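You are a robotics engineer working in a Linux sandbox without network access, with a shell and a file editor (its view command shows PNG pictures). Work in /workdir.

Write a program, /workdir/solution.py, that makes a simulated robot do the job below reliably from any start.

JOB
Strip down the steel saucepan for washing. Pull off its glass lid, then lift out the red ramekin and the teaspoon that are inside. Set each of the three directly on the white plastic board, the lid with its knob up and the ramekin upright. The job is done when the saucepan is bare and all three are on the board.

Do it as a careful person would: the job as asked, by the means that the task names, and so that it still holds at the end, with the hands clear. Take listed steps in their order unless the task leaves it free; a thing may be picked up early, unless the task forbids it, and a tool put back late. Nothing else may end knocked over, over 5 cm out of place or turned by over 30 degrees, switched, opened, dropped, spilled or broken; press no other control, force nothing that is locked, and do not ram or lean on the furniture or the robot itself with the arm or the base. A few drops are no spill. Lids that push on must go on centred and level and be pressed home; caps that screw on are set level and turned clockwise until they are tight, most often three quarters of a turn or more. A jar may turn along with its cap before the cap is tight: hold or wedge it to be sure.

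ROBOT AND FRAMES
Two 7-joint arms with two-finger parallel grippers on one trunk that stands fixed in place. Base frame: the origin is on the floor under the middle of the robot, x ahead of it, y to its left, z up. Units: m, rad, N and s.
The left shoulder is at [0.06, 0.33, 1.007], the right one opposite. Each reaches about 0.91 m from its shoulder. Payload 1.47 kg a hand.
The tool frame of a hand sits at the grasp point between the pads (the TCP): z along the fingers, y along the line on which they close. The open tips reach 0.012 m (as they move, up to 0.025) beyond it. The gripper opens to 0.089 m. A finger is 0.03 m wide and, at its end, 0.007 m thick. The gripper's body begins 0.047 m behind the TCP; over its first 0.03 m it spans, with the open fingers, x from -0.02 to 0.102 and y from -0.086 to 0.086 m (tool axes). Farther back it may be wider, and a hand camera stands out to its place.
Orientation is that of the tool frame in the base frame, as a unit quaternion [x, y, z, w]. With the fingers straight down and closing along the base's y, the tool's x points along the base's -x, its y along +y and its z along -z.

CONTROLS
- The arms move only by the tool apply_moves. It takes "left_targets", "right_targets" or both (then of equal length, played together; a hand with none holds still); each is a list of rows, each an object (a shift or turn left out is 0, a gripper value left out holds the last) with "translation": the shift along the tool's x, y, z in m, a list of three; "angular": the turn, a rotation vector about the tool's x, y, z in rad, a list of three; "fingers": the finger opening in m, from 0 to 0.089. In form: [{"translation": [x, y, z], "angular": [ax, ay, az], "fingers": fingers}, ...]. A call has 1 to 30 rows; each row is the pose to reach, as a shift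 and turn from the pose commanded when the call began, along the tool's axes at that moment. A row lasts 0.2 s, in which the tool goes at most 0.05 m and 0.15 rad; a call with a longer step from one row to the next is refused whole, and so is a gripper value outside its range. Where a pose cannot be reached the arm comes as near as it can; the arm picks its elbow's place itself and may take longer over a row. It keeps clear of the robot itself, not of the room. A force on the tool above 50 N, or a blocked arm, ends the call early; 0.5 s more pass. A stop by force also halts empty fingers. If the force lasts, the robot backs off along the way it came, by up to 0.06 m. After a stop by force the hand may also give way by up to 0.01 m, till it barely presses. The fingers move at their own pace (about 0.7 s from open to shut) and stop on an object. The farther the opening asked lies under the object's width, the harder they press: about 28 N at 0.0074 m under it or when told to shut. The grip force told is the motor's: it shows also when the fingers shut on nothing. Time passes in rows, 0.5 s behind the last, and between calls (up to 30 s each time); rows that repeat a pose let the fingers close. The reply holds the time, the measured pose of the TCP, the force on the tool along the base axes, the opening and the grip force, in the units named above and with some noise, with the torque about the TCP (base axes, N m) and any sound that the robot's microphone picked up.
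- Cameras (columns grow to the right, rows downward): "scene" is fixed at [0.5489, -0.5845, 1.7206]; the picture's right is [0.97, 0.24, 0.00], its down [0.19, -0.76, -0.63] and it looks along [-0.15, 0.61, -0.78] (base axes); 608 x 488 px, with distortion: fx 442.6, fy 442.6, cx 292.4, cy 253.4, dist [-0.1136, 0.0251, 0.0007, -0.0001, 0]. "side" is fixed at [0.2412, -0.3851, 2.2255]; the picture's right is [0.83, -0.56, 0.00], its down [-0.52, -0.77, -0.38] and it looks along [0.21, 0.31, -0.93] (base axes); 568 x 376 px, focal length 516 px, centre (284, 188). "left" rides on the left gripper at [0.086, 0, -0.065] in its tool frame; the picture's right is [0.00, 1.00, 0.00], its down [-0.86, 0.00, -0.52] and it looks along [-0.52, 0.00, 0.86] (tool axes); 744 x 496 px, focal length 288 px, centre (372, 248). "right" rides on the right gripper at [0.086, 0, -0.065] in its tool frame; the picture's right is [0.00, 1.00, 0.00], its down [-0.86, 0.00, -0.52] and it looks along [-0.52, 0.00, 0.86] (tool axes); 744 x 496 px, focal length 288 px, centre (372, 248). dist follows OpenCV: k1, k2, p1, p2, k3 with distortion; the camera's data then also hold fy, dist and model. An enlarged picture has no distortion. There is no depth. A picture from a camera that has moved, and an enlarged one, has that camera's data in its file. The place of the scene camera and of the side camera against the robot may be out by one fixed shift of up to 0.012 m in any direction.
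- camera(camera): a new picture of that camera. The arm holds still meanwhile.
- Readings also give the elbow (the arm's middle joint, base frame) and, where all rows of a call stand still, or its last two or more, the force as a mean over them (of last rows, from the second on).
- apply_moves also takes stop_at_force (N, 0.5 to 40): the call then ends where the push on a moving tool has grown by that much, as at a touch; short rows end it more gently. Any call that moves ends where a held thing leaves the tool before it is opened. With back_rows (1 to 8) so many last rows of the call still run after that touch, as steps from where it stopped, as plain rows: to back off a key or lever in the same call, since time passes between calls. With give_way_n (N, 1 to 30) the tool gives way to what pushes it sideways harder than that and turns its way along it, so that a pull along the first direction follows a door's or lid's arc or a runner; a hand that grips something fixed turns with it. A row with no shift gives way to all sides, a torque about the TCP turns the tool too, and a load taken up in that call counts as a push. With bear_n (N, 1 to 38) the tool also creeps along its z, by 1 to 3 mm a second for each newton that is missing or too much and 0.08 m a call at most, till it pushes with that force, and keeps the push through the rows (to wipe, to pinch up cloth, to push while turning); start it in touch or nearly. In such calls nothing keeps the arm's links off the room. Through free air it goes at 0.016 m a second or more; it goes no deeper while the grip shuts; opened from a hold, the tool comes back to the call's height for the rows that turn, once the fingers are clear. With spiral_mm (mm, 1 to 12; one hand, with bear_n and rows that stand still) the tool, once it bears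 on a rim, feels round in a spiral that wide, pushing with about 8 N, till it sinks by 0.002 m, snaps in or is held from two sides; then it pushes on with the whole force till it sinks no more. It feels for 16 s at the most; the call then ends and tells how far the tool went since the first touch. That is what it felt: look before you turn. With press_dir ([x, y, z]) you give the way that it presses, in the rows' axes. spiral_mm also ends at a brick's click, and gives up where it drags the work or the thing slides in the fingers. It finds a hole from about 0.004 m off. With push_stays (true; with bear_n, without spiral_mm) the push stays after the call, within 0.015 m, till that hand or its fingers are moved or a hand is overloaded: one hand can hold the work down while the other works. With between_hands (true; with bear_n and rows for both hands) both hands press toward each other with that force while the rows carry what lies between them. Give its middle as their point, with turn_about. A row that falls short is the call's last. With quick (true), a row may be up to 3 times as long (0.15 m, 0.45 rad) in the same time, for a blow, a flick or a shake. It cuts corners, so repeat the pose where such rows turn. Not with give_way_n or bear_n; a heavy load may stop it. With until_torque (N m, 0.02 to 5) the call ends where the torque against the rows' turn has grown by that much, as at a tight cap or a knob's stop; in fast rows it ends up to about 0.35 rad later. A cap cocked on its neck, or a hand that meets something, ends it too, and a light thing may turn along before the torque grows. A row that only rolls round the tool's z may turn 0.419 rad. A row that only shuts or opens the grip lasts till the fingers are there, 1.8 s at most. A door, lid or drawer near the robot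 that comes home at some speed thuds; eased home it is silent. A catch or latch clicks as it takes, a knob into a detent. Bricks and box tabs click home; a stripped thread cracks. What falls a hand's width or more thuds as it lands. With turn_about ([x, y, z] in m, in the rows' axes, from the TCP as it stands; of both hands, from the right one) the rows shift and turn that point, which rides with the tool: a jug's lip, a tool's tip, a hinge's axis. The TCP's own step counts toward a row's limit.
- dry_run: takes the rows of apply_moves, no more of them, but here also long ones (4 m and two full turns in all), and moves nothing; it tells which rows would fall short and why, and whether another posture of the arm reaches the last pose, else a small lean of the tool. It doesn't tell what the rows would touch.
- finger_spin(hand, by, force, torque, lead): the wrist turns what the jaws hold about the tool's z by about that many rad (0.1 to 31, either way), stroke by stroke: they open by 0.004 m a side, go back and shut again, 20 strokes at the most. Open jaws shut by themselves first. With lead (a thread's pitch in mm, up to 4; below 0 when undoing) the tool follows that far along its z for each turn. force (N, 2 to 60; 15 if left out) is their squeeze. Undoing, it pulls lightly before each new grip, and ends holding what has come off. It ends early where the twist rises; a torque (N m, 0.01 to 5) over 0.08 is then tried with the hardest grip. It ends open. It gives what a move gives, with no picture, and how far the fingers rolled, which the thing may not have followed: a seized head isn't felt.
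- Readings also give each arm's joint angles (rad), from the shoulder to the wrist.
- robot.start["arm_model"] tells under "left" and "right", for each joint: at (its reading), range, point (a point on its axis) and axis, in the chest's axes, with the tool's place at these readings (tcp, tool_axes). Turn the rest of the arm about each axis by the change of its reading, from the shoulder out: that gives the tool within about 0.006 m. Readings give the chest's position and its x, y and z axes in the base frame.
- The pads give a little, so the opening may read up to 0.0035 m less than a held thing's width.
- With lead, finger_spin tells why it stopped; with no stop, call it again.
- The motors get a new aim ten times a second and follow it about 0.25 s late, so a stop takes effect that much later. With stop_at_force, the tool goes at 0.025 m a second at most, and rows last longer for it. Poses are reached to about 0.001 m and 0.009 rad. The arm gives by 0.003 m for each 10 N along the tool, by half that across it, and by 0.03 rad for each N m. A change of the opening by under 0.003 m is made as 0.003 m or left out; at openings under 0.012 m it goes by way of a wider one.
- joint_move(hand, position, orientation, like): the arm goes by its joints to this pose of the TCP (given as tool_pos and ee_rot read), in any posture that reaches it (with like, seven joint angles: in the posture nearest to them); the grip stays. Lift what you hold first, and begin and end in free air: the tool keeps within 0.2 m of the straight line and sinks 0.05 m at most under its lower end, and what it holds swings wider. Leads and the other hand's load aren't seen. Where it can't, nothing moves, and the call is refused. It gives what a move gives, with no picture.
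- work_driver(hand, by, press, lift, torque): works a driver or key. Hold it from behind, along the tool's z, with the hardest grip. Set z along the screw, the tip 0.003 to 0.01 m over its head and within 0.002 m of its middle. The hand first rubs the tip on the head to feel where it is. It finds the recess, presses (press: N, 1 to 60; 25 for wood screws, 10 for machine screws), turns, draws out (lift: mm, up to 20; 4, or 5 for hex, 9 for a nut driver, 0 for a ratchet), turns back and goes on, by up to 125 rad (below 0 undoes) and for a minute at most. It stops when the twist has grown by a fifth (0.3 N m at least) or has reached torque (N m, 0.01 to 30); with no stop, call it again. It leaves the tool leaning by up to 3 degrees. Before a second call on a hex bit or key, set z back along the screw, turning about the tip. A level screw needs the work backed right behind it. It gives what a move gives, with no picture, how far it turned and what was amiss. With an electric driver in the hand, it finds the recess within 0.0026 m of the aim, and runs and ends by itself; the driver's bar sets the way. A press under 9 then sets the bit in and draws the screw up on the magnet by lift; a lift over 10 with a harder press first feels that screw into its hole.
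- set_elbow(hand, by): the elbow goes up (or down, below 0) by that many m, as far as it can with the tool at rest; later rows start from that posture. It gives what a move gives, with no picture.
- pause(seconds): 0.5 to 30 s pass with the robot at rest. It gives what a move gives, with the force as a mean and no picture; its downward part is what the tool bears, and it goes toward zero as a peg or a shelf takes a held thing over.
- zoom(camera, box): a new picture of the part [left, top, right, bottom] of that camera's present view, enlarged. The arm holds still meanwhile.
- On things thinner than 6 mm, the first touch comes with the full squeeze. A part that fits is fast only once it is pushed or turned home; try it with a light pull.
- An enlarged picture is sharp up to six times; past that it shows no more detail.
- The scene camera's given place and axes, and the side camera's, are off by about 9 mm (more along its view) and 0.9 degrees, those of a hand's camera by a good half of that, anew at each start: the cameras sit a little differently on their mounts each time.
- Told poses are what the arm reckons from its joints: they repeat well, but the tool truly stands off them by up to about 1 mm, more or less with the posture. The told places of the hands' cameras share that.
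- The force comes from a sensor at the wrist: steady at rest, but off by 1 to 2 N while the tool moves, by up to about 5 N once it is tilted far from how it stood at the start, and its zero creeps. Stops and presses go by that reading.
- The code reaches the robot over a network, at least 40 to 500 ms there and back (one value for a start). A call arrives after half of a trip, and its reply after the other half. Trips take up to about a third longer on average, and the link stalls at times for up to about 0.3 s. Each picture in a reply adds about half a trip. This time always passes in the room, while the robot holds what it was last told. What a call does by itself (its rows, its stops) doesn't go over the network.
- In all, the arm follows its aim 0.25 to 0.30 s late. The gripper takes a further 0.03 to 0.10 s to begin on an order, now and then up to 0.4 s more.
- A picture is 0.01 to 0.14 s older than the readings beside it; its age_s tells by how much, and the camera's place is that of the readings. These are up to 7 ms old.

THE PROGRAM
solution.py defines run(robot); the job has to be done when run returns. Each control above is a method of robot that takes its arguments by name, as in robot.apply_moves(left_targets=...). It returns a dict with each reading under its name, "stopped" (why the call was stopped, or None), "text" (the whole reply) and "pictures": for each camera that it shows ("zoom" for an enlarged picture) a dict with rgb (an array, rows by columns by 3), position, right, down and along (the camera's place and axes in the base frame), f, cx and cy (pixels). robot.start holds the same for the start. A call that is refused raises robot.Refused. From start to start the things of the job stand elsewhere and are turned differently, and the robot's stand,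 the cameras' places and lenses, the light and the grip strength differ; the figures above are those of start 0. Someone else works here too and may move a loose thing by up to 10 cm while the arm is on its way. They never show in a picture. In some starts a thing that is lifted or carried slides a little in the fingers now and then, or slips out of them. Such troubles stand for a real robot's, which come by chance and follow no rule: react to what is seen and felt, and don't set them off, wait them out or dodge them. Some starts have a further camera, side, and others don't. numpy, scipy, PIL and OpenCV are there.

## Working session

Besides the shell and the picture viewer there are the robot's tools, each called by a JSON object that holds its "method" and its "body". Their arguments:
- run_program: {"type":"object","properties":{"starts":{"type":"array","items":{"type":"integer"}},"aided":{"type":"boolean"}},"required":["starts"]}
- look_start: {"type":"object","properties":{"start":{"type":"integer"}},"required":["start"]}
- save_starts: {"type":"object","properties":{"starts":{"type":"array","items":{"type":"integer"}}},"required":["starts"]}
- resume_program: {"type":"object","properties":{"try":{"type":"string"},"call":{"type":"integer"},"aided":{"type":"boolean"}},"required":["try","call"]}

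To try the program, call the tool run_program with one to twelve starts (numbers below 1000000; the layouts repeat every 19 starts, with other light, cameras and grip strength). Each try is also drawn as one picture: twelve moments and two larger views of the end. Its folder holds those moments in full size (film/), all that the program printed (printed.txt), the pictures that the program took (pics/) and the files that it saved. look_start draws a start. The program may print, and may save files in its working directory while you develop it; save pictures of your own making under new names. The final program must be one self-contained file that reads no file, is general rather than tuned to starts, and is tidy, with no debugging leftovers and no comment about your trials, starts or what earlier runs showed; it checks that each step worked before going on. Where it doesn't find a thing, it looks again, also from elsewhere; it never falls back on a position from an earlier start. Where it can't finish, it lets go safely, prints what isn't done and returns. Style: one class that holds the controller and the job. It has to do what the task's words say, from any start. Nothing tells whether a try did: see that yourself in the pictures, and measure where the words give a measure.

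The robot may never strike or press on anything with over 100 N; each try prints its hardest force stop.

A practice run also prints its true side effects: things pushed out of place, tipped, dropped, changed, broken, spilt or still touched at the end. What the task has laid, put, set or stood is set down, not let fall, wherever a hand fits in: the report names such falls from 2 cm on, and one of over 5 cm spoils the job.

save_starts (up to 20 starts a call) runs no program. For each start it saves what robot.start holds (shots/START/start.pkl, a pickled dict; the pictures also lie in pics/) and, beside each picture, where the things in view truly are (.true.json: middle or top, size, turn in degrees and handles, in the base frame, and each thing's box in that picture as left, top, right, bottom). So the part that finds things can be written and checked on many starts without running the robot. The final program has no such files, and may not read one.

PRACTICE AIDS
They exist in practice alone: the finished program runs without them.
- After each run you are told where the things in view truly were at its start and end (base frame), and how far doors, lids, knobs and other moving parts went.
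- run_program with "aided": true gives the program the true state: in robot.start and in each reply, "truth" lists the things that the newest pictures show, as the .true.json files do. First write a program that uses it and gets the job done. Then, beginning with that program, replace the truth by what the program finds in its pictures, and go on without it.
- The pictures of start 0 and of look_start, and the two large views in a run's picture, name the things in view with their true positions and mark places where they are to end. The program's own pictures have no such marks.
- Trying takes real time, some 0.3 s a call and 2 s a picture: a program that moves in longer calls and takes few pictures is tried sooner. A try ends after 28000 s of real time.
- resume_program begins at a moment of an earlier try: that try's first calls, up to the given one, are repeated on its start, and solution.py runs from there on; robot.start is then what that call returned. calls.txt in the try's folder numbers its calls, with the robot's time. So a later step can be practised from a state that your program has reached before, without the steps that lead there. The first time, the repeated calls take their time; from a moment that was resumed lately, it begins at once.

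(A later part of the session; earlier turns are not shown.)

View /tmp/s.png

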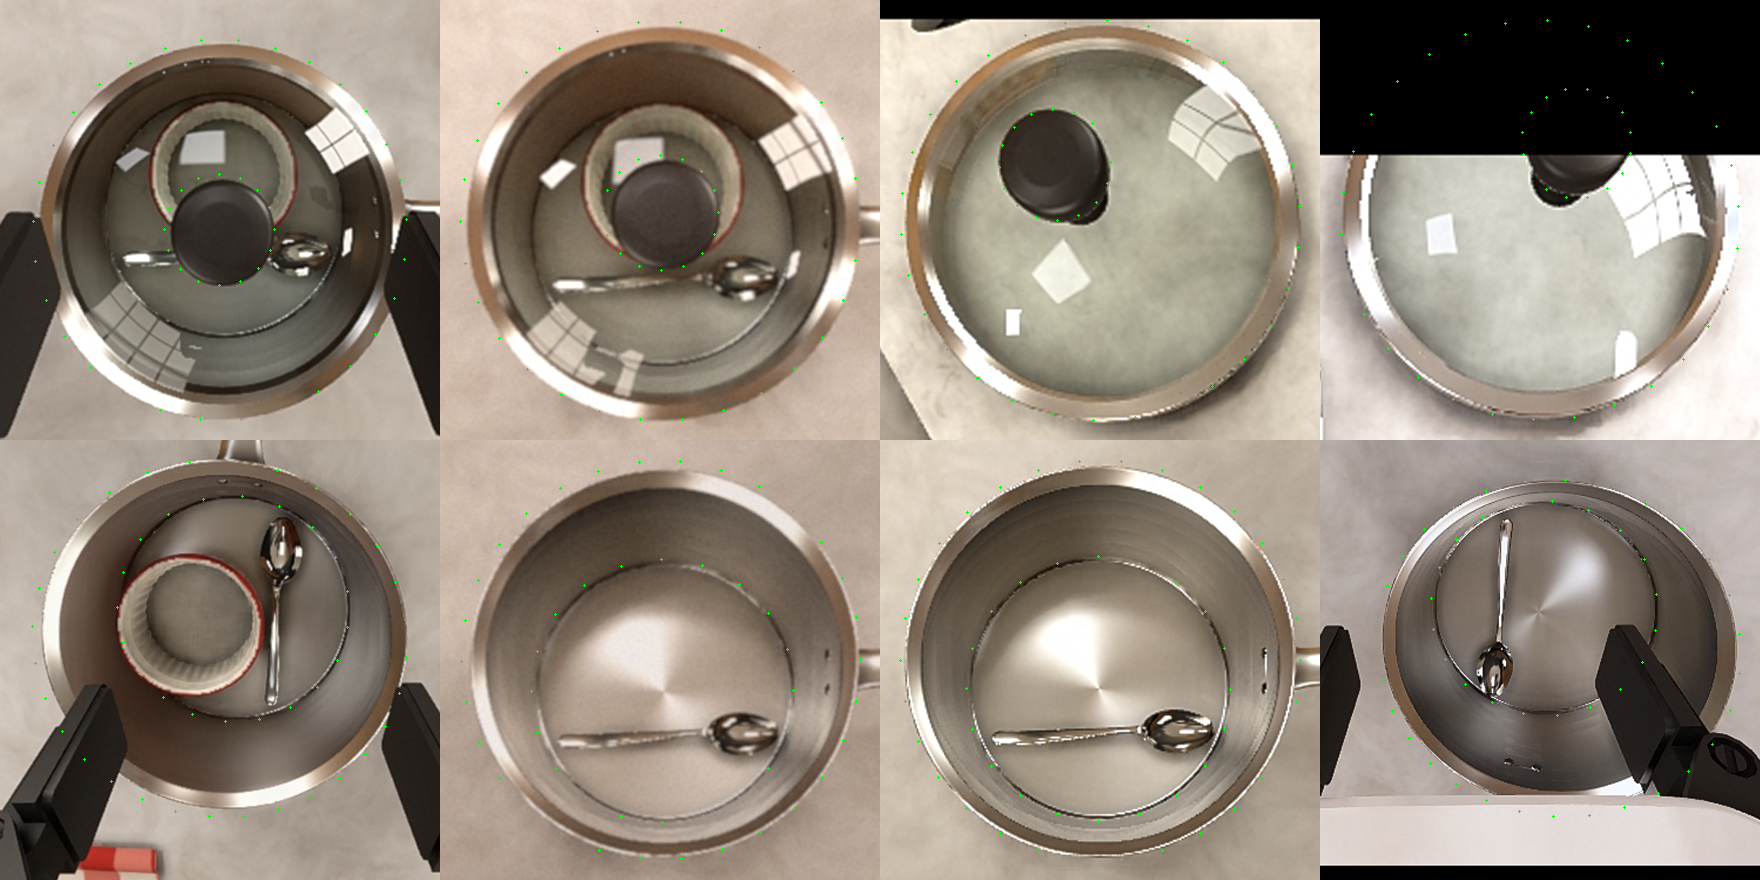

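```bash
cd /workdir && ls -la . dev runs | head -80 && cat dev/base.py dev/plan.py
```

```text
.:
total 40
drwxr-xr-x  7 agent agent 4096 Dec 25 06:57 .
drwxr-xr-x 22 root  root  4096 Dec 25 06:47 ..
drwxr-xr-x  2 agent agent 4096 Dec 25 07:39 dev
drwxr-xr-x  2 agent agent 4096 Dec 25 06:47 pics
drwxr-xr-x 14 agent agent 4096 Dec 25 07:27 runs
drwxr-xr-x 40 agent agent 4096 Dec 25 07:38 shots
-rw-r--r--  1 agent agent 9494 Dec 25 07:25 solution.py
drwxr-xr-x  3 agent agent 4096 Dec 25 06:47 start0

dev:
total 56
drwxr-xr-x 2 agent agent  4096 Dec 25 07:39 .
drwxr-xr-x 7 agent agent  4096 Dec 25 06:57 ..
-rw-r--r-- 1 agent agent  2889 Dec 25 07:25 base.py
-rw-r--r-- 1 agent agent  1405 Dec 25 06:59 e1.py
-rw-r--r-- 1 agent agent  2270 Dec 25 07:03 e2.py
-rw-r--r-- 1 agent agent  3020 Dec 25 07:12 e3.py
-rw-r--r-- 1 agent agent  5317 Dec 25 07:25 e4.py
-rw-r--r-- 1 agent agent  1332 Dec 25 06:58 kin.py
-rw-r--r-- 1 agent agent  1288 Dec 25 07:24 plan.py
-rw-r--r-- 1 agent agent   607 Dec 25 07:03 sheet.py
-rw-r--r-- 1 agent agent 10814 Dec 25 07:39 vis.py

runs:
total 56
drwxr-xr-x 14 agent agent 4096 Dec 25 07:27 .
drwxr-xr-x  7 agent agent 4096 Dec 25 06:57 ..
drwxr-xr-x  4 agent agent 4096 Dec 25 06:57 002_start0
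drwxr-xr-x  4 agent agent 4096 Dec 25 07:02 003_start0
drwxr-xr-x  4 agent agent 4096 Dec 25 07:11 004_start0
drwxr-xr-x  4 agent agent 4096 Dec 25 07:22 005_start0
drwxr-xr-x  4 agent agent 4096 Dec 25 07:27 006_start1
drwxr-xr-x  4 agent agent 4096 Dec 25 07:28 006_start15
drwxr-xr-x  4 agent agent 4096 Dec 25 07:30 006_start2
drwxr-xr-x  4 agent agent 4096 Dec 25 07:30 006_start3
drwxr-xr-x  4 agent agent 4096 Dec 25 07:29 006_start4
drwxr-xr-x  4 agent agent 4096 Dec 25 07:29 006_start5
drwxr-xr-x  4 agent agent 4096 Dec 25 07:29 006_start6
drwxr-xr-x  4 agent agent 4096 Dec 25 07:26 006_start8
import pickle
import numpy as np, cv2
from scipy.spatial.transform import Rotation as Rot
D = np.radians
def hand(az, lean=0.0, roll=0.0):
    return Rot.from_euler('z', az).as_matrix() @ np.diag([1., -1, -1]) @ Rot.from_euler('y', lean).as_matrix() @ Rot.from_euler('x', roll).as_matrix()

class B:
    def __init__(s, robot):
        s.r = robot; s.last = robot.start; s.truth = {}; s.n = 0
        s.note(robot.start)
        s.ang = {'left': np.array([-np.pi, 0, 0]), 'right': np.array([np.pi, 0, 0])}
    def note(s, o):
        if 'left_tool_pos' in o: s.last = o
        for t in o.get('truth', []) or []: s.truth[t['name']] = t
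        return o
    def pose(s, h):
        return np.array(s.last[h+'_tool_pos']), Rot.from_quat(s.last[h+'_ee_rot']).as_matrix()
    def show(s, h, tag=''):
        o = s.last
        print(tag, o['time'], o[h+'_tool_pos'], 'F', o[h+'_force'], 'T', o[h+'_torque'], 'w', o[h+'_grip_width'], o[h+'_grip_force'], (o['stopped'] or '')[:18], 'q7', o[h+'_joint angles'][6])
        ex = [l for l in o['text'].split('\n') if not l.startswith(('left_', 'right_', 'time', 'chest'))]
        ex = [l for l in ex if 'joints allow' not in l and not l.startswith('stopped')]
        if ex: print('    ', ex)
    def go(s, h, p=None, a=None, g=None, step=0.04, ang=0.12, hold=0, **kw):
        p0, R0 = s.pose(h); a0 = s.ang[h]
        p = p0 if p is None else np.array(p, float); a = a0 if a is None else D(np.array(a, float))
        n = max(1, int(np.ceil(max(np.linalg.norm(p-p0)/step, np.linalg.norm(a-a0)/ang))))
        path = [(p0+(p-p0)*k/n, hand(*(a0+(a-a0)*k/n))) for k in range(1, n+1)]
        path += [path[-1]]*hold
        s.ang[h] = a
        for i in range(0, len(path), 30):
            p0, R0 = s.pose(h); rows = []
            for pp, R in path[i:i+30]:
                row = {'translation': list(R0.T@(pp-p0)), 'angular': list(Rot.from_matrix(R0.T@R).as_rotvec())}
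                if g is not None: row['fingers'] = g
                rows.append(row)
            o = s.note(s.r.apply_moves(**{h+'_targets': rows}, **kw))
            if o['stopped']: break
        return o
    def grip(s, h, g):
        return s.note(s.r.apply_moves(**{h+'_targets': [{'fingers': g}]*3}))
    def pic(s, cam, name, box=None):
        o = s.note(s.r.camera(camera=cam) if box is None else s.r.zoom(camera=cam, box=box))
        p = o['pictures'][cam if box is None else 'zoom']
        pickle.dump({'pic': p, 'truth': dict(s.truth), 'read': {k: v for k, v in s.last.items() if k not in ('pictures','truth')}}, open(name+'.pkl', 'wb'))
        cv2.imwrite(name+'.png', p['rgb'][:, :, ::-1])
        return p
    def look(s, h, target, dist, a, g=None):
        R = hand(*D(np.array(a, float)))
        along = R @ np.array([-0.5192, 0, 0.8547])
        cam = np.array(target) - along*dist
        return s.go(h, cam - R @ np.array([0.086, 0, -0.065]), a, g=g)
def axes(az, lean, roll):
    az, lean, roll = np.broadcast_arrays(az, lean, roll)
    e = np.stack([az, -lean, roll+np.pi], -1)
    return Rot.from_euler('ZYX', e.reshape(-1, 3)).as_matrix().reshape(az.shape+(3, 3))
EXT = 0.024
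def hand_points(w):
    h = w/2
    P = [(0.016, h+0.007, EXT), (0.009, h+0.013, EXT-0.008), (0.009, h+0.013, -0.005), (0.009, h+0.022, -0.02), (0.009, h+0.033, -0.033),
         (0.007, 0.052+0.47*w, -0.038-0.2*w), (0.025, 0.044, -0.047), (0.015, 0.052, -0.055), (0.03, 0.048, -0.08), (0.028, 0, -0.047)]
    P = [(sx*x, sy*y, z) for x, y, z in P for sx in (-1, 1) for sy in (-1, 1)]
    P += [(x, sy*0.022, z) for x, z in ((-0.057, -0.083), (0.075, -0.06), (0.102, -0.047), (0.112, -0.08)) for sy in (-1, 1)]
    return np.array(P)
SH = {'left': np.array([0.06, 0.33, 1.007]), 'right': np.array([0.06, -0.33, 1.007])}
def reach(arm, tcp, z):
    v = SH[arm]-(tcp-0.2467*z); a = (v*z).sum(-1)
    return 0.649-np.hypot(a, np.sqrt((v*v).sum(-1)-a*a)-0.076)
def ring_clear(P, c, r=0.0865, th=0.0025, top=0.997):
    d = np.abs(np.linalg.norm(P[..., :2]-c, axis=-1)-r)
    inside = np.linalg.norm(P[..., :2]-c, axis=-1) < r
    d = np.where(inside, d, -d)-th
    up = P[..., 2]-top
    return np.where(up > 0, np.hypot(np.maximum(np.abs(d), 0), up), d).min(-1)
```

```bash
cd /workdir && cat dev/e4.py dev/vis.py; cat /tmp/t2.py /tmp/t3.py
```

```text
FOOT = {'lid': np.array([[0, 0, 0.09]]), 'ramekin': np.array([[0, 0, 0.045]]),
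        'spoon': np.array([[-0.047, 0, 0.022], [-0.01, 0, 0.01], [0.025, 0, 0.01], [0.062, 0, 0.008]])}
def tip(p, a, ext=0.024):
    return np.array(p) - hand(*D(np.array(a, float)))[:, 2]*ext
def rot2(a): return np.array([[np.cos(a), -np.sin(a)], [np.sin(a), np.cos(a)]])
def layout(board, byaw):
    rng = np.random.default_rng(0); Rb = rot2(byaw)
    def cost(X):
        tot = 0; C = {}
        for k, (n, lean) in enumerate((('lid', 38), ('ramekin', 18), ('spoon', 22))):
            p = board+X[:, 2*k:2*k+2]@Rb.T
            az = np.arctan2(p[:, 1]-0.33, p[:, 0]-0.06)+(X[:, 6] if n == 'spoon' else 0)
            c = p[:, None]+FOOT[n][None, :, :1]*np.stack([np.cos(az), np.sin(az)], -1)[:, None]; r = FOOT[n][:, 2]
            l = (c-board)@Rb
            tot = tot+np.exp(-(np.array([0.19, 0.13])-np.abs(l)-r[:, None])/0.008).sum((1, 2))
            tot = tot+np.exp(-(np.linalg.norm(l-[0.16, 0], axis=-1)-r-0.015)/0.008).sum(1)
            z = axes(az, D(lean), 0)[:, :, 2]
            tot = tot+np.exp(-(reach('left', np.c_[p, np.full(len(p), 1.07)], z)-0.0)/0.008)
            for c2, r2 in C.values():
                tot = tot+np.exp(-(np.linalg.norm(c[:, :, None]-c2[:, None], axis=-1)-r[:, None]-r2)/0.008).sum((1, 2))
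            C[n] = c, r
        return tot
    X = rng.uniform(-1, 1, (20000, 7))*[0.1, 0.04, 0.14, 0.08, 0.15, 0.11, 1.0]
    for s in (0.02, 0.01, 0.01, 0.005, 0.005, 0.002):
        X = X[np.argsort(cost(X))[:50]]; X = np.vstack([X, np.repeat(X, 60, 0)+rng.normal(size=(3000, 7))*s*np.array([1]*6+[10])])
    c = cost(X); x = X[np.argmin(c)]; print('layout', x.round(3), c.min())
    return {n: board+Rb@x[2*k:2*k+2] for k, n in enumerate(('lid', 'ramekin', 'spoon'))}, x[6]
class W(B):
    def note(s, o):
        for t in o.get('truth', []) or []:
            old = s.truth.get(t['name'])
            if old and np.linalg.norm(np.array(old['centre'])-t['centre']) > 0.012: print('   MOVED', t['name'], old['centre'], t['centre'], t.get('yaw'), t.get('tilt'), s.last['time'])
        if o.get('stopped') and 'as much as was asked' not in o['stopped']: print('   STOP', o['time'], o['stopped'], o['left_tool_pos'], [l for l in o['text'].split('\n') if not l.startswith(('left', 'right', 'time', 'chest', 'stopped'))])
        return B.note(s, o)
    def snap(s, tag):
        s.n += 1; s.pic('left', '%02d_%s' % (s.n, tag))
def run(robot):
    b = W(robot); L = 'left'; T = b.truth
    b.go('right', [0.33, -0.58, 1.25], [30, 31, 0]); b.pic('scene', 'scene0'); b.pic('right', 'right0')
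    bd = np.array(T['plastic board']['centre']); o = np.arctan2(bd[1]-0.33, bd[0]-0.06)
    b.look(L, bd-0.08*np.array([np.cos(o), np.sin(o), 0]), 0.33, [np.degrees(o), 31, 0]); b.snap('board')
    bd = np.array(T['plastic board']['centre'])
    spots, daz = layout(bd[:2], D(T['plastic board']['yaw']))
    for n, tn in (('lid', 'saucepan lid'), ('ramekin', 'ramekin'), ('spoon', 'teaspoon')):
      for attempt in range(3):
        c = np.array(T[tn]['centre'])
        b.look(L, [c[0]-0.02, c[1], 0.9], 0.34 if n == 'lid' else 0.31, [0, 31, 0], g=0.089); b.snap(n+'_look')
        for k in range(2):
            t = T[tn]; c = np.array(t['centre']); z0, z1 = t['foot_top_z']
            if n == 'lid': a = [0, 38, 0]; p = tip([c[0], c[1], z1-0.007], a, 0.011); w = 0.07
            elif n == 'ramekin': a = [-85, 18, 0]; p = tip([c[0]-0.04, c[1]-0.003, z1-0.018], a); w = 0.02
            else:
                az = (t['yaw']+180+180) % 360-180; z0 = 0.905 if z0 < 0.908 else 0.9115
                a = [az, 22, 12]; p = tip([c[0]+0.025*np.cos(D(az)), c[1]+0.025*np.sin(D(az)), z0+0.009], a); w = 0.022
            b.go(L, [p[0], p[1], max(1.06, p[2]+0.06)], a)
            if k == 0: b.snap(n+'_hover')
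        b.grip(L, w)
        b.go(L, p-[0, 0, 0.004*(n == 'spoon')], step=0.005, stop_at_force=4); b.show(L, n+' down')
        if n == 'spoon': b.go(L, b.pose(L)[0]+[0, 0, 0.001])
        b.grip(L, 0); b.show(L, n+' grip'); p = b.pose(L)[0]
        zc = p[2]+1.017-z0
        o = b.go(L, [p[0], p[1], zc], step=0.02); b.show(L, n+' lift'); b.snap(n+'_held')
        if o['stopped'] or o['left_grip_width'] < 0.002: b.go(L, [p[0], p[1], 1.12], g=0.089); b.pic('scene', 'slip%d' % b.n); continue
        s = spots[n]; az = np.arctan2(s[1]-0.33, s[0]-0.06)+(daz if n == 'spoon' else 0)
        q = s+rot2(az-D(a[0]))@(p[:2]-c[:2]); a2 = [np.degrees(az), a[1], a[2]]
        o = b.go(L, [q[0], q[1]+0.15, zc], a2, step=0.03)
        if not o['stopped']:
            b.snap(n+'_pre'); b.pic('right', '%02d_r' % b.n)
            o = b.go(L, [q[0], q[1], zc], step=0.03)
        zp = p[2]-z0+0.9115
        if not o['stopped']: o = b.go(L, [q[0], q[1], zp+0.025], step=0.03)
        if o['stopped'] or o['left_grip_width'] < 0.002:
            b.show(L, 'lost'); b.snap('lost'); b.go(L, [*b.pose(L)[0][:2], 1.12], g=0.089); b.pic('scene', 'slip%d' % b.n); b.snap('lost'); continue
        b.go(L, [q[0], q[1], zp-0.02], step=0.003, stop_at_force=3); b.show(L, n+' set %.4f' % zp)
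        b.grip(L, w+0.004)
        b.go(L, [q[0], q[1], 1.04]); b.look(L, [*(s-0.08*np.array([np.cos(az), np.sin(az)])), 0.91], 0.3, [np.degrees(az), 31, 0], g=0.089); b.snap(n+'_placed')
        break
    b.pic('scene', 'scene1')
from collections import namedtuple
from types import SimpleNamespace

import cv2
import numpy as np
from scipy.spatial.transform import Rotation

COUNTER = 0.900
BOARD_TOP = COUNTER + 0.0115
PAN_FLOOR = COUNTER + 0.005
PAN_TOP = COUNTER + 0.097
LID_SEAT = COUNTER + 0.086
BOARD_HALF = np.array([0.19, 0.13])
CAMERA_PLACE = np.array([0.086, 0.0, -0.065])
CAMERA_AXES = np.array([[0.0, 1.0, 0.0], [-0.8547, 0.0, -0.5192], [-0.5192, 0.0, 0.8547]])

Edge = namedtuple("Edge", "points tangents channel signed")


def lines(ends, spacing, channel="grey", signed=False):
    points, tangents = [], []
    for a, b in np.array(ends, float):
        count = max(2, round(np.linalg.norm(b - a) / spacing))
        points += list(a + (b - a) * (np.arange(count)[:, None] + 0.5) / count)
        tangents += [(b - a) / np.linalg.norm(b - a)] * count
    return Edge(np.array(points), np.array(tangents), channel, signed)


def oval(rx, ry, z, count, x=0.0, channel="grey", signed=False):
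    t = np.linspace(0, 2 * np.pi, count, endpoint=False)
    tangents = np.c_[-rx * np.sin(t), ry * np.cos(t), 0 * t]
    return Edge(np.c_[x + rx * np.cos(t), ry * np.sin(t), z + 0 * t],
                tangents / np.linalg.norm(tangents, axis=1)[:, None], channel, signed)


def level(ends, z):
    return [[(*a, z), (*b, z)] for a, b in ends]


OUTLINES = {
    "board": [lines(level([[(-0.175, 0.13), (0.175, 0.13)], [(0.19, 0.115), (0.19, -0.115)],
                           [(0.175, -0.13), (-0.175, -0.13)], [(-0.19, -0.115), (-0.19, 0.115)]], 0.011), 0.008, signed=True)],
    "pan": [oval(0.089, 0.089, 0.097, 90)],
    "handle": [lines(level([[(0.13, 0.009), (0.24, 0.010)], [(0.13, -0.009), (0.24, -0.010)]], 0.09), 0.005)],
    "lid": [oval(0.09, 0.09, 0.013, 90), oval(0.0215, 0.0215, 0.053, 48, signed=True)],
    "ramekin": [oval(0.0425, 0.0425, 0.046, 72, channel="red", signed=True)],
    "spoon": [lines(level([[(-0.018, 0.0026), (0.066, 0.0046)], [(-0.018, -0.0026), (0.066, -0.0046)]], 0.008), 0.003),
              oval(0.024, 0.0145, 0.009, 40, x=-0.046)],
}
FINGER_EDGES = [[(0.016, 0.0509, -0.004), (0.016, 0.0509, 0.008)], [(0.015, 0.05, 0.011), (0.015, 0.047, 0.011)],
                [(0.011, 0.0444, 0.011), (-0.011, 0.0444, 0.011)], [(-0.015, 0.0444, 0.007), (-0.015, 0.0444, -0.022)]]


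def turned(angle):
    return Rotation.from_euler("z", angle).as_matrix()


class Vis:
    def __init__(self):
        self.mounts = {}

    def view_of(self, picture, camera, opening=None):
        rgb = picture["rgb"].astype(np.float32)
        view = SimpleNamespace(
            rgb=rgb, grey=rgb.mean(2), red=255 * (rgb[..., 0] - rgb[..., 1]) / (rgb[..., 0] + rgb[..., 1] + 40),
            position=np.array(picture["position"]), axes=np.array([picture[k] for k in ("right", "down", "along")]),
            focal=np.array([picture["f"], picture.get("fy", picture["f"])]), centre=np.array([picture["cx"], picture["cy"]]) - 0.5,
            dist=picture.get("dist"), clear=np.ones(rgb.shape[:2], np.uint8))
        if camera in self.mounts:
            tool = view.axes.T @ CAMERA_AXES
            tcp = view.position - tool @ CAMERA_PLACE
            place, axes = self.mounts[camera]
            view.position, view.axes = tcp + tool @ place, axes @ tool.T
            tip = 0.012 + 0.013 * np.sqrt(max(0.0, 1 - (opening / 0.089) ** 2))
            for side in (-1, 1):
                plate = [(x, side * (opening / 2 + y), z) for x in (-0.016, 0.016) for y in (0, 0.008) for z in (tip, tip - 0.045)]
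                link = [(x, side * (opening / 2 + y), tip - z) for x in (-0.011, 0.011)
                        for y, z in ((0, 0.008), (0.013, 0.008), (0, 0.07), (0.02, 0.04), (0.055, 0.065))]
                for part in (plate, link):
                    self.hide(view, tcp + np.array(part) @ tool.T)
            view.clear[-30:] = 0
        return view

    def hide(self, view, points):
        hull = cv2.convexHull(self.project(view, points).clip(-5000, 5000).astype(np.int32))
        cv2.fillConvexPoly(view.clear, hull, 0)
        cv2.polylines(view.clear, [hull], True, 0, 9)

    @staticmethod
    def project(view, points):
        local = (points - view.position) @ view.axes.T
        flat = local[..., :2] / np.maximum(local[..., 2:], 1e-3)
        if view.dist is not None:
            k1, k2, p1, p2, k3 = view.dist
            x, y = np.moveaxis(flat.clip(-2, 2), -1, 0)
            r2 = x * x + y * y
            gain = 1 + r2 * (k1 + r2 * (k2 + r2 * k3))
            flat = np.stack([x * gain + 2 * p1 * x * y + p2 * (r2 + 2 * x * x), y * gain + 2 * p2 * x * y + p1 * (r2 + 2 * y * y)], -1)
        return flat * view.focal + view.centre

    @staticmethod
    def sample(image, pixels, border=cv2.BORDER_REPLICATE):
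        return cv2.remap(image, pixels.clip(-1e4, 1e4).astype(np.float32), None, cv2.INTER_LINEAR, borderMode=border)

    def visible(self, view, pixels):
        return self.sample(view.clear, pixels, cv2.BORDER_CONSTANT) > 0

    def search(self, view, name, base, centre, radius, yaws, cell):
        edges = OUTLINES[name]
        size = int(max(np.linalg.norm(e.points[:, :2], axis=1).max() for e in edges) / cell) + 2
        span = np.ceil(np.broadcast_to(radius, 2) / cell).astype(int)
        x, y = np.meshgrid(*[centre[k] + cell * np.arange(-span[k] - size, span[k] + size + 1) for k in (0, 1)])
        blur = max(0.7, 0.4 * cell * view.focal[0] / np.linalg.norm(view.position - [*centre[:2], base]))
        fields = []
        for edge in edges:
            pixels = self.project(view, np.dstack([x, y, np.full_like(x, base + edge.points[0, 2])]))
            flat = cv2.GaussianBlur(self.sample(cv2.GaussianBlur(getattr(view, edge.channel), (0, 0), blur), pixels), (0, 0), 0.7)
            gy, gx = np.gradient(flat)
            field = (gx + 1j * gy) / np.sqrt(gx * gx + gy * gy + 9) * self.visible(view, pixels)
            field = field if edge.signed else field * field
            fields.append(np.dstack([field.real, field.imag]).astype(np.float32))
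        best = (-1.0, None)
        for yaw in yaws:
            score = 0
            for edge, field in zip(edges, fields):
                normals = (edge.tangents[:, 1] - 1j * edge.tangents[:, 0]) * np.exp(1j * yaw)
                normals = normals if edge.signed else normals * normals
                cells = np.round(edge.points @ turned(yaw).T / cell).astype(int) + size
                stamp = np.zeros((2 * size + 1, 2 * size + 1, 2), np.float32)
                np.add.at(stamp, (cells[:, 1], cells[:, 0]), np.c_[normals.real, normals.imag] / len(cells))
                score = score + cv2.matchTemplate(field, stamp, cv2.TM_CCORR) / len(edges)
            row, column = np.unravel_index(score.argmax(), score.shape)
            if score[row, column] > best[0]:
                best = (score[row, column], np.array([x[0, column + size], y[row + size, 0], base, 0, 0, yaw]))
        return best

    @staticmethod
    def placed(points, pose):
        return pose[:3] + points @ Rotation.from_euler("xyz", pose[3:]).as_matrix().T

    def fit(self, view, edges, pose, slack, reaches=(5, 3, 2, 2)):
        """Slides outlines onto the picture's edges; slack is the spread allowed to each pose value."""
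        points, tangents = np.vstack([e.points for e in edges]), np.vstack([e.tangents for e in edges])
        signed = np.concatenate([np.full(len(e.points), e.signed) for e in edges])
        image = cv2.GaussianBlur(getattr(view, edges[0].channel), (0, 0), 0.8)
        first, pose, slack = pose, pose.copy(), np.array(slack, float)
        for reach in reaches:
            pixels = self.project(view, self.placed(points, pose))
            along = self.project(view, self.placed(points + 1e-4 * tangents, pose)) - pixels
            along /= np.linalg.norm(along, axis=1)[:, None] + 1e-9
            across = along[:, ::-1] * [-1, 1]
            steps = np.arange(-reach, reach + 0.01, 0.25)
            probes = pixels[:, None] + steps[:, None] * across[:, None]
            slope = sum(self.sample(image, probes + (k * along + 0.75 * across)[:, None])
                        - self.sample(image, probes + (k * along - 0.75 * across)[:, None]) for k in (-1.5, 0, 1.5)) / 4.5
            slope = np.where(signed[:, None], slope, np.abs(slope))
            peak = (slope * np.exp(-0.5 * (steps / (1.5 * reach)) ** 2)).argmax(1)
            offset, strength = steps[peak], slope[np.arange(len(peak)), peak].clip(0)
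            seen = self.visible(view, probes).all(1)
            trust = seen * strength ** 2 / (strength ** 2 + 9)
            jacobian = np.stack([((self.project(view, self.placed(points, pose + 1e-3 * d)) - pixels) * across).sum(1) * 1e3
                                 for d in np.diag(slack)], 1)
            drift, step = (pose - first) / np.maximum(slack, 1e-9), np.zeros(6)
            for width in (reach, reach / 2, 1.0, 0.8):
                weight = trust / (1 + ((offset - jacobian @ step) / width) ** 2) ** 2
                step = np.linalg.solve(jacobian.T @ (weight[:, None] * jacobian) + np.eye(6), jacobian.T @ (weight * offset) - drift)
            pose += step * slack
        residual = offset - jacobian @ step
        self.debug = (pixels, across, residual, trust, seen)
        good = trust * (np.abs(residual) < 1.3)
        parts = np.split(np.arange(len(points)), np.cumsum([len(e.points) for e in edges])[:-1])
        return pose, [good[k].sum() / max(seen[k].sum(), 0.3 * len(k)) for k in parts]

    def calibrate(self, arm, picture, finger=None):
        view = self.view_of(picture, None)
        view.position, view.axes = CAMERA_PLACE, CAMERA_AXES
        view.grey = np.minimum(view.grey, 150)
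        one = np.array(FINGER_EDGES if finger is None else finger)
        edges = [lines(np.vstack([one[:, ::-1] * [1, -1, 1], one]), 0.001, signed=True)]
        points, tangents = edges[0][:2]
        pixels = self.project(view, points)
        along = self.project(view, points + 1e-4 * tangents) - pixels
        across = 3 * along[:, ::-1] * [-1, 1] / np.linalg.norm(along, axis=1)[:, None]
        steps = np.arange(-0.018, 0.0181, 0.0012)
        shifts = np.stack(np.meshgrid(steps, steps, steps), -1).reshape(-1, 3)
        pixels = self.project(view, points[::3] + shifts[:, None])
        image = cv2.GaussianBlur(np.log(view.grey + 20), (0, 0), 1.5)
        contrast = self.sample(image, pixels + across[::3]) - self.sample(image, pixels - across[::3])
        pose = np.r_[shifts[contrast.clip(-0.7, 0.7).mean(1).argmax()], 0, 0, 0]
        view.grey = view.rgb.mean(2)
        pose, match = self.fit(view, edges, pose, [0.01] * 3 + [0.004] * 3)
        turn = Rotation.from_euler("xyz", pose[3:]).as_matrix()
        self.mounts[arm] = (turn.T @ (CAMERA_PLACE - pose[:3]), CAMERA_AXES @ turn)
        return pose, match
import sys,pickle,time,glob; sys.path.insert(0,'dev')
from vis import *
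np.set_printoptions(precision=1,suppress=True,linewidth=200)
V=Vis()
TN={'lid':'saucepan lid','ramekin':'ramekin','spoon':'teaspoon','board':'plastic board','pan':'saucepan'}
def tpose(T,n):
    t=T[TN[n]]; c=np.array(t['centre']); y=np.radians(t['yaw']); z=t['foot_top_z'][0]
    if n=='pan': c[:2]-=0.083*np.array([np.cos(y),np.sin(y)])
    if n=='spoon': y+=np.pi; z+=0.003
    return np.array([c[0],c[1],z,0,0,y])
E={}
for st in (2,3,4,5,6,15):
    s=pickle.load(open(f'shots/{st}/start.pkl','rb'))
    for a in ('left','right'): V.calibrate(a,s['pictures'][a])
    for f in sorted(glob.glob(f'runs/006_start{st}/[01]*.pkl')):
        tag=f.split('/')[-1][3:-4]
        names={'board':['board'],'lid_look':['lid'],'lid_hover':['lid'],'ramekin_look':['pan','ramekin','spoon'],'ramekin_hover':['pan','ramekin'],'spoon_look':['pan','spoon'],'spoon_hover':['pan','spoon'],
          'spoon_placed':['board','lid','ramekin','spoon']}.get(tag,[])
        d=pickle.load(open(f,'rb')); v=V.view_of(d['pic'],'left',d['read']['left_grip_width'])
        for n in names:
            tp=tpose(d['truth'],n); t=time.time()
            yaws={'board':np.radians(np.arange(0,180,3)),'spoon':np.radians(np.arange(0,360,4))}.get(n,[0])
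            sc,p=V.search(v,n,tp[2],tp[:2]+[0.01,0.01],0.12,yaws,{'board':0.004,'lid':0.002,'pan':0.002,'ramekin':0.0012,'spoon':0.0015}[n])
            slack={'board':[.02,.02,0,0,0,.1],'spoon':[.01,.01,0,0,0,.1],'lid':[.01,.01,.01,.05,.05,0]}.get(n,[.01,.01,.01,0,0,0])
            p,m=V.fit(v,OUTLINES[n],p,slack)
            per={'board':np.pi,'spoon':2*np.pi}.get(n)
            dy=np.degrees((p[5]-tp[5]+per/2)%per-per/2) if per else 0
            E.setdefault((tag,n),[]).append(np.r_[(p-tp)[:3]*1000,dy,np.degrees(np.hypot(*p[3:5])),sc*100,m[0]*100,m[-1]*100,(time.time()-t)*1000])
for k,e in E.items():
    e=np.array(e); print(str(k).ljust(30),len(e),'mean',e.mean(0)[:5],'sd',e.std(0)[:4],'min',e.min(0)[5:8],'ms',int(e[:,8].mean()))
exec(open('/tmp/t2.py').read().split("E={}")[0])
ims=[]
for st,tag,n in ((2,'lid_hover','lid'),(4,'lid_look','lid'),(5,'spoon_placed','lid'),(6,'spoon_placed','lid'),(2,'ramekin_hover','pan'),(4,'spoon_look','pan'),(5,'spoon_look','pan'),(6,'spoon_hover','pan')):
    s=pickle.load(open(f'shots/{st}/start.pkl','rb')); V.calibrate('left',s['pictures']['left'])
    d=pickle.load(open(sorted(glob.glob(f'runs/006_start{st}/*{tag}.pkl'))[0],'rb')); v=V.view_of(d['pic'],'left',d['read']['left_grip_width'])
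    tp=tpose(d['truth'],n); c=V.project(v,tp[:3]+[0,0,0.013 if n=='lid' else 0.097]); px=V.project(v,V.placed(OUTLINES[n][0].points,tp))
    r=np.abs(px-c).max()*1.1; k=220/r
    M=np.array([[k,0,220-k*c[0]],[0,k,220-k*c[1]]]); im=cv2.warpAffine(d['pic']['rgb'][:,:,::-1].copy(),M,(440,440),flags=cv2.INTER_CUBIC)
    for e in OUTLINES[n]+([oval(0.085,0.085,0.005,60)] if n=='pan' else []):
        for p in V.project(v,V.placed(e.points[::3],tp)): cv2.circle(im,tuple(np.round(M@[*p,1]).astype(int)),1,(0,255,0),-1)
    ims.append(im)
cv2.imwrite('/tmp/s.png',np.vstack([np.hstack(ims[:4]),np.hstack(ims[4:])]))
```

```bash
cd /workdir && python3 - <<'E'
import json,glob,numpy as np,pickle
for n in range(0,19):
    T={}
    for f in glob.glob(f'shots/{n}/pics/*.true.json')+glob.glob(f'shots/{n}/*.true.json'):
        d=json.load(open(f))
        for t in (d if isinstance(d,list) else d.get('things',d.get('truth',[]))): T[t['name']]=t
    s=pickle.load(open(f'shots/{n}/start.pkl','rb'))
    if n==0: print(list(T.values())[:3]); print(s.keys())
    print(n,'L',s['left_tool_pos'],'R',s['right_tool_pos'],list(s['pictures']), 'chest',s['chest position'])
    print('    ',' | '.join('%s %s y%s'%(k,np.round(T[k]['centre'][:2],2).tolist(),T[k].get('yaw')) for k in T))
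E
cat dev/kin.py; ls shots/0 shots/0/pics
```

```text
[{'name': 'saucepan lid', 'centre': [0.563, 0.25, 1.015], 'size': [0.18, 0.18, 0.058], 'yaw': -90.0, 'tilt': 0, 'foot_top_z': [0.986, 1.045], 'handles': [[0.563, 0.25, 1.038]], 'box': [351, 274, 477, 367]}, {'name': 'plastic board', 'centre': [0.487, -0.167, 0.906], 'size': [0.38, 0.26, 0.011], 'yaw': -6.0, 'tilt': 0, 'foot_top_z': [0.9, 0.912], 'box': [0, 105, 243, 338]}, {'name': 'ramekin', 'centre': [0.588, 0.25, 0.928], 'size': [0.09, 0.088, 0.046], 'yaw': -90.0, 'tilt': 0, 'foot_top_z': [0.905, 0.951], 'box': [381, 282, 437, 335]}]
dict_keys(['stopped', 'text', 'time', 'left_tool_pos', 'left_ee_rot', 'left_force', 'left_torque', 'left_grip_width', 'left_grip_force', 'left_joint angles', 'left_elbow', 'right_tool_pos', 'right_ee_rot', 'right_force', 'right_torque', 'right_grip_width', 'right_grip_force', 'right_joint angles', 'right_elbow', 'chest position', 'chest axes', 'pictures', 'arm_model'])
0 L [0.3434, 0.188, 1.2336] R [0.3155, -0.0498, 1.2319] ['scene', 'right', 'left', 'side'] chest [0.0, 0.0001, 1.0071]
     saucepan lid [0.56, 0.25] y-90.0 | plastic board [0.49, -0.17] y-6.0 | ramekin [0.59, 0.25] y-90.0 | teaspoon [0.53, 0.25] y-89.0 | saucepan [0.56, 0.17] y-90.0
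1 L [0.3095, 0.6433, 1.1805] R [0.3812, -0.0922, 1.2039] ['scene', 'right', 'left', 'side'] chest [-0.0001, -0.0003, 1.007]
     saucepan lid [0.51, 0.25] y-90.0 | plastic board [0.45, -0.18] y177.0 | ramekin [0.54, 0.25] y-90.0 | teaspoon [0.48, 0.25] y-89.0 | wire clamp bow [0.74, -0.07] yNone | wooden jar lid [0.75, -0.1] yNone | wire clamp lever [0.74, -0.06] yNone | heap of mustard [0.7, -0.16] yNone | little mustard dish [0.7, -0.16] y-92.0 | saucepan [0.51, 0.17] y-90.0 | clip-top mustard jar [0.75, -0.1] y-76.0
2 L [0.3309, 0.2084, 1.2447] R [0.3826, -0.0841, 1.1859] ['scene', 'right', 'left', 'side'] chest [-0.0, 0.0, 1.007]
     saucepan lid [0.56, 0.3] y-90.0 | plastic board [0.46, -0.25] y-85.0 | ramekin [0.59, 0.3] y-90.0 | teaspoon [0.53, 0.3] y-89.0 | saucepan [0.56, 0.22] y-90.0 | wire clamp bow [0.79, -0.02] yNone | heap of mustard [0.74, -0.11] yNone
3 L [0.3454, 0.1846, 1.218] R [0.3772, -0.1056, 1.2175] ['scene', 'right', 'left', 'side'] chest [0.0001, 0.0, 1.0072]
     saucepan lid [0.56, 0.25] y-90.0 | plastic board [0.49, -0.18] y175.0 | ramekin [0.59, 0.25] y-90.0 | teaspoon [0.53, 0.25] y-89.0 | saucepan [0.56, 0.17] y-90.0
4 L [0.354, 0.1673, 1.2074] R [0.2855, -0.1462, 1.2776] ['scene', 'right', 'left', 'side'] chest [0.0, -0.0001, 1.0069]
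     saucepan lid [0.51, 0.2] y-90.0 | plastic board [0.42, -0.33] y87.0 | ramekin [0.54, 0.2] y-90.0 | teaspoon [0.48, 0.2] y-89.0 | saucepan [0.51, 0.12] y-90.0
5 L [0.3568, 0.162, 1.2356] R [0.3788, -0.0991, 1.2321] ['scene', 'right', 'left', 'side'] chest [-0.0002, -0.0001, 1.007]
     saucepan lid [0.51, 0.25] y-90.0 | plastic board [0.44, -0.24] y-5.0 | ramekin [0.54, 0.25] y-90.0 | teaspoon [0.48, 0.25] y-89.0 | saucepan [0.51, 0.17] y-90.0 | wire clamp bow [0.74, -0.07] yNone | wooden jar lid [0.75, -0.1] yNone | wire clamp lever [0.74, -0.06] yNone | heap of mustard [0.7, -0.16] yNone
6 L [0.364, 0.1437, 1.2518] R [0.354, -0.1672, 1.1872] ['scene', 'right', 'left', 'side'] chest [-0.0, -0.0001, 1.0071]
     saucepan lid [0.51, 0.2] y-90.0 | plastic board [0.44, -0.28] y172.0 | ramekin [0.54, 0.2] y-90.0 | teaspoon [0.48, 0.2] y-89.0 | saucepan [0.51, 0.12] y-90.0 | wire clamp bow [0.74, -0.12] yNone | wooden jar lid [0.75, -0.15] yNone | heap of mustard [0.7, -0.21] yNone | little mustard dish [0.7, -0.21] y-92.0 | wire clamp lever [0.74, -0.11] yNone
7 L [0.3126, 0.6408, 1.2176] R [0.3854, -0.0697, 1.2005] ['scene', 'right', 'left', 'side'] chest [-0.0, 0.0001, 1.0071]
     saucepan lid [0.56, 0.25] y-90.0 | plastic board [0.48, -0.18] y-175.0 | ramekin [0.59, 0.25] y-90.0 | teaspoon [0.53, 0.25] y-89.0 | saucepan [0.56, 0.17] y-90.0 | wire clamp bow [0.79, -0.07] yNone
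8 L [0.3139, 0.6397, 1.2196] R [0.3077, -0.0888, 1.2551] ['scene', 'right', 'left', 'side'] chest [0.0, 0.0001, 1.0068]
     saucepan lid [0.61, 0.25] y-90.0 | plastic board [0.55, -0.16] y-178.0 | ramekin [0.64, 0.25] y-90.0 | teaspoon [0.58, 0.25] y-89.0
9 L [0.3035, 0.2458, 1.211] R [0.3177, -0.0399, 1.1534] ['scene', 'right', 'left', 'side'] chest [0.0001, 0.0, 1.0069]
     saucepan lid [0.56, 0.3] y-90.0 | plastic board [0.5, -0.14] y179.0 | ramekin [0.59, 0.3] y-90.0 | teaspoon [0.53, 0.3] y-89.0 | saucepan [0.56, 0.22] y-90.0
10 L [0.3545, 0.2979, 1.2698] R [0.3107, -0.079, 1.2692] ['scene', 'right', 'left', 'side'] chest [0.0001, -0.0001, 1.0069]
     saucepan lid [0.51, 0.3] y-90.0 | plastic board [0.44, -0.18] y4.0 | ramekin [0.54, 0.3] y-90.0 | teaspoon [0.48, 0.3] y-89.0 | saucepan [0.51, 0.22] y-90.0
11 L [0.2923, 0.6565, 1.1889] R [0.3816, -0.0884, 1.1992] ['scene', 'right', 'left', 'side'] chest [0.0001, -0.0001, 1.0071]
     saucepan lid [0.56, 0.3] y-90.0 | plastic board [0.49, -0.16] y172.0 | ramekin [0.59, 0.3] y-90.0 | teaspoon [0.53, 0.3] y-89.0
12 L [0.4002, 0.2309, 1.2017] R [0.3114, -0.0751, 1.2381] ['scene', 'right', 'left', 'side'] chest [-0.0001, 0.0, 1.007]
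     saucepan lid [0.51, 0.25] y-90.0 | plastic board [0.43, -0.26] y-92.0 | ramekin [0.54, 0.25] y-90.0 | teaspoon [0.48, 0.25] y-89.0 | saucepan [0.51, 0.17] y-90.0
13 L [0.2936, 0.1274, 1.2736] R [0.3689, -0.1319, 1.1851] ['scene', 'right', 'left', 'side'] chest [-0.0001, -0.0001, 1.0071]
     saucepan lid [0.51, 0.25] y-90.0 | plastic board [0.44, -0.23] y-174.0 | ramekin [0.54, 0.25] y-90.0 | teaspoon [0.48, 0.25] y-89.0 | wire clamp bow [0.74, -0.07] yNone | saucepan [0.51, 0.17] y-90.0 | wooden jar lid [0.75, -0.1] yNone | heap of mustard [0.7, -0.16] yNone | little mustard dish [0.7, -0.16] y-92.0 | wire clamp lever [0.74, -0.06] yNone | utensil drawer [0.51, -0.2] yNone | clip-top mustard jar [0.75, -0.1] y-76.0
14 L [0.344, 0.1876, 1.2748] R [0.3069, -0.0903, 1.2579] ['scene', 'right', 'left', 'side'] chest [-0.0001, -0.0001, 1.0068]
     saucepan lid [0.56, 0.25] y-90.0 | plastic board [0.49, -0.16] y1.0 | ramekin [0.59, 0.25] y-90.0 | teaspoon [0.53, 0.25] y-89.0 | saucepan [0.56, 0.17] y-90.0
15 L [0.3562, 0.1627, 1.2346] R [0.3692, -0.1323, 1.2041] ['scene', 'right', 'left', 'side'] chest [0.0, -0.0, 1.007]
     saucepan lid [0.61, 0.2] y-90.0 | plastic board [0.51, -0.33] y-99.0 | ramekin [0.64, 0.2] y-90.0 | saucepan [0.61, 0.12] y-90.0
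16 L [0.357, 0.1613, 1.215] R [0.3045, -0.0992, 1.2805] ['scene', 'right', 'left', 'side'] chest [-0.0001, -0.0, 1.0071]
     saucepan lid [0.51, 0.25] y-90.0 | plastic board [0.41, -0.23] y-95.0 | ramekin [0.54, 0.25] y-90.0 | teaspoon [0.48, 0.25] y-89.0 | saucepan [0.51, 0.17] y-90.0
17 L [0.3293, 0.212, 1.243] R [0.3683, -0.1328, 1.2474] ['scene', 'right', 'left', 'side'] chest [0.0001, -0.0, 1.0069]
     saucepan lid [0.56, 0.25] y-90.0 | plastic board [0.49, -0.22] y172.0 | ramekin [0.59, 0.25] y-90.0 | teaspoon [0.53, 0.25] y-89.0 | saucepan [0.56, 0.17] y-90.0
18 L [0.3251, 0.2185, 1.2352] R [0.3683, -0.132, 1.2096] ['scene', 'right', 'left', 'side'] chest [-0.0001, 0.0001, 1.0068]
     saucepan lid [0.51, 0.25] y-90.0 | plastic board [0.46, -0.2] y-179.0 | ramekin [0.54, 0.25] y-90.0 | teaspoon [0.48, 0.25] y-89.0 | saucepan [0.51, 0.17] y-90.0 | wire clamp bow [0.74, -0.07] yNone | wooden jar lid [0.75, -0.1] yNone | heap of mustard [0.7, -0.16] yNone | little mustard dish [0.7, -0.16] y-92.0 | wire clamp lever [0.74, -0.06] yNone
import pickle, numpy as np
from scipy.spatial.transform import Rotation as Rot
from scipy.optimize import least_squares
class Arm:
    def __init__(s, start, h):
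        m = start['arm_model'][h]
        s.at = np.array(m['at']); s.rng = np.array(m['range']); s.pt = np.array(m['point']); s.ax = np.array(m['axis'])
        s.ax /= np.linalg.norm(s.ax, axis=1)[:, None]
        s.tcp = np.array(m['tcp']); s.axes = np.array(m['tool_axes']).T; s.o = np.array(start['chest position'])
    def fk(s, q):
        R = np.eye(3); t = np.zeros(3); pts=[]; axs=[]
        for i in range(7):
            pts.append(R@s.pt[i]+t+s.o); axs.append(R@s.ax[i])
            Ri = Rot.from_rotvec(s.ax[i]*(q[i]-s.at[i])).as_matrix()
            t = t + R@(s.pt[i]-Ri@s.pt[i]); R = R@Ri
        return R@s.tcp+t+s.o, R@s.axes, np.array(pts), np.array(axs)
    def ik(s, p, R, q0, it=100):
        q = np.array(q0, float)
        for k in range(it):
            pp, RR, pts, axs = s.fk(q)
            e = np.r_[p-pp, 0.3*Rot.from_matrix(R@RR.T).as_rotvec()]
            if np.linalg.norm(e) < 1e-4: break
            J = np.vstack([np.cross(axs, pp-pts).T, 0.3*axs.T])
            dq = J.T@np.linalg.solve(J@J.T+1e-3*np.eye(6), e)
            q = np.clip(q+dq/max(1, np.abs(dq).max()/0.2), s.rng[:, 0], s.rng[:, 1])
        return q, np.linalg.norm(e)
shots/0:
pics
start.pkl

shots/0/pics:
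000_left.json
000_left.png
000_left.true.json
000_right.json
000_right.png
000_right.true.json
000_scene.json
000_scene.png
000_scene.true.json
000_side.json
000_side.png
000_side.true.json
```

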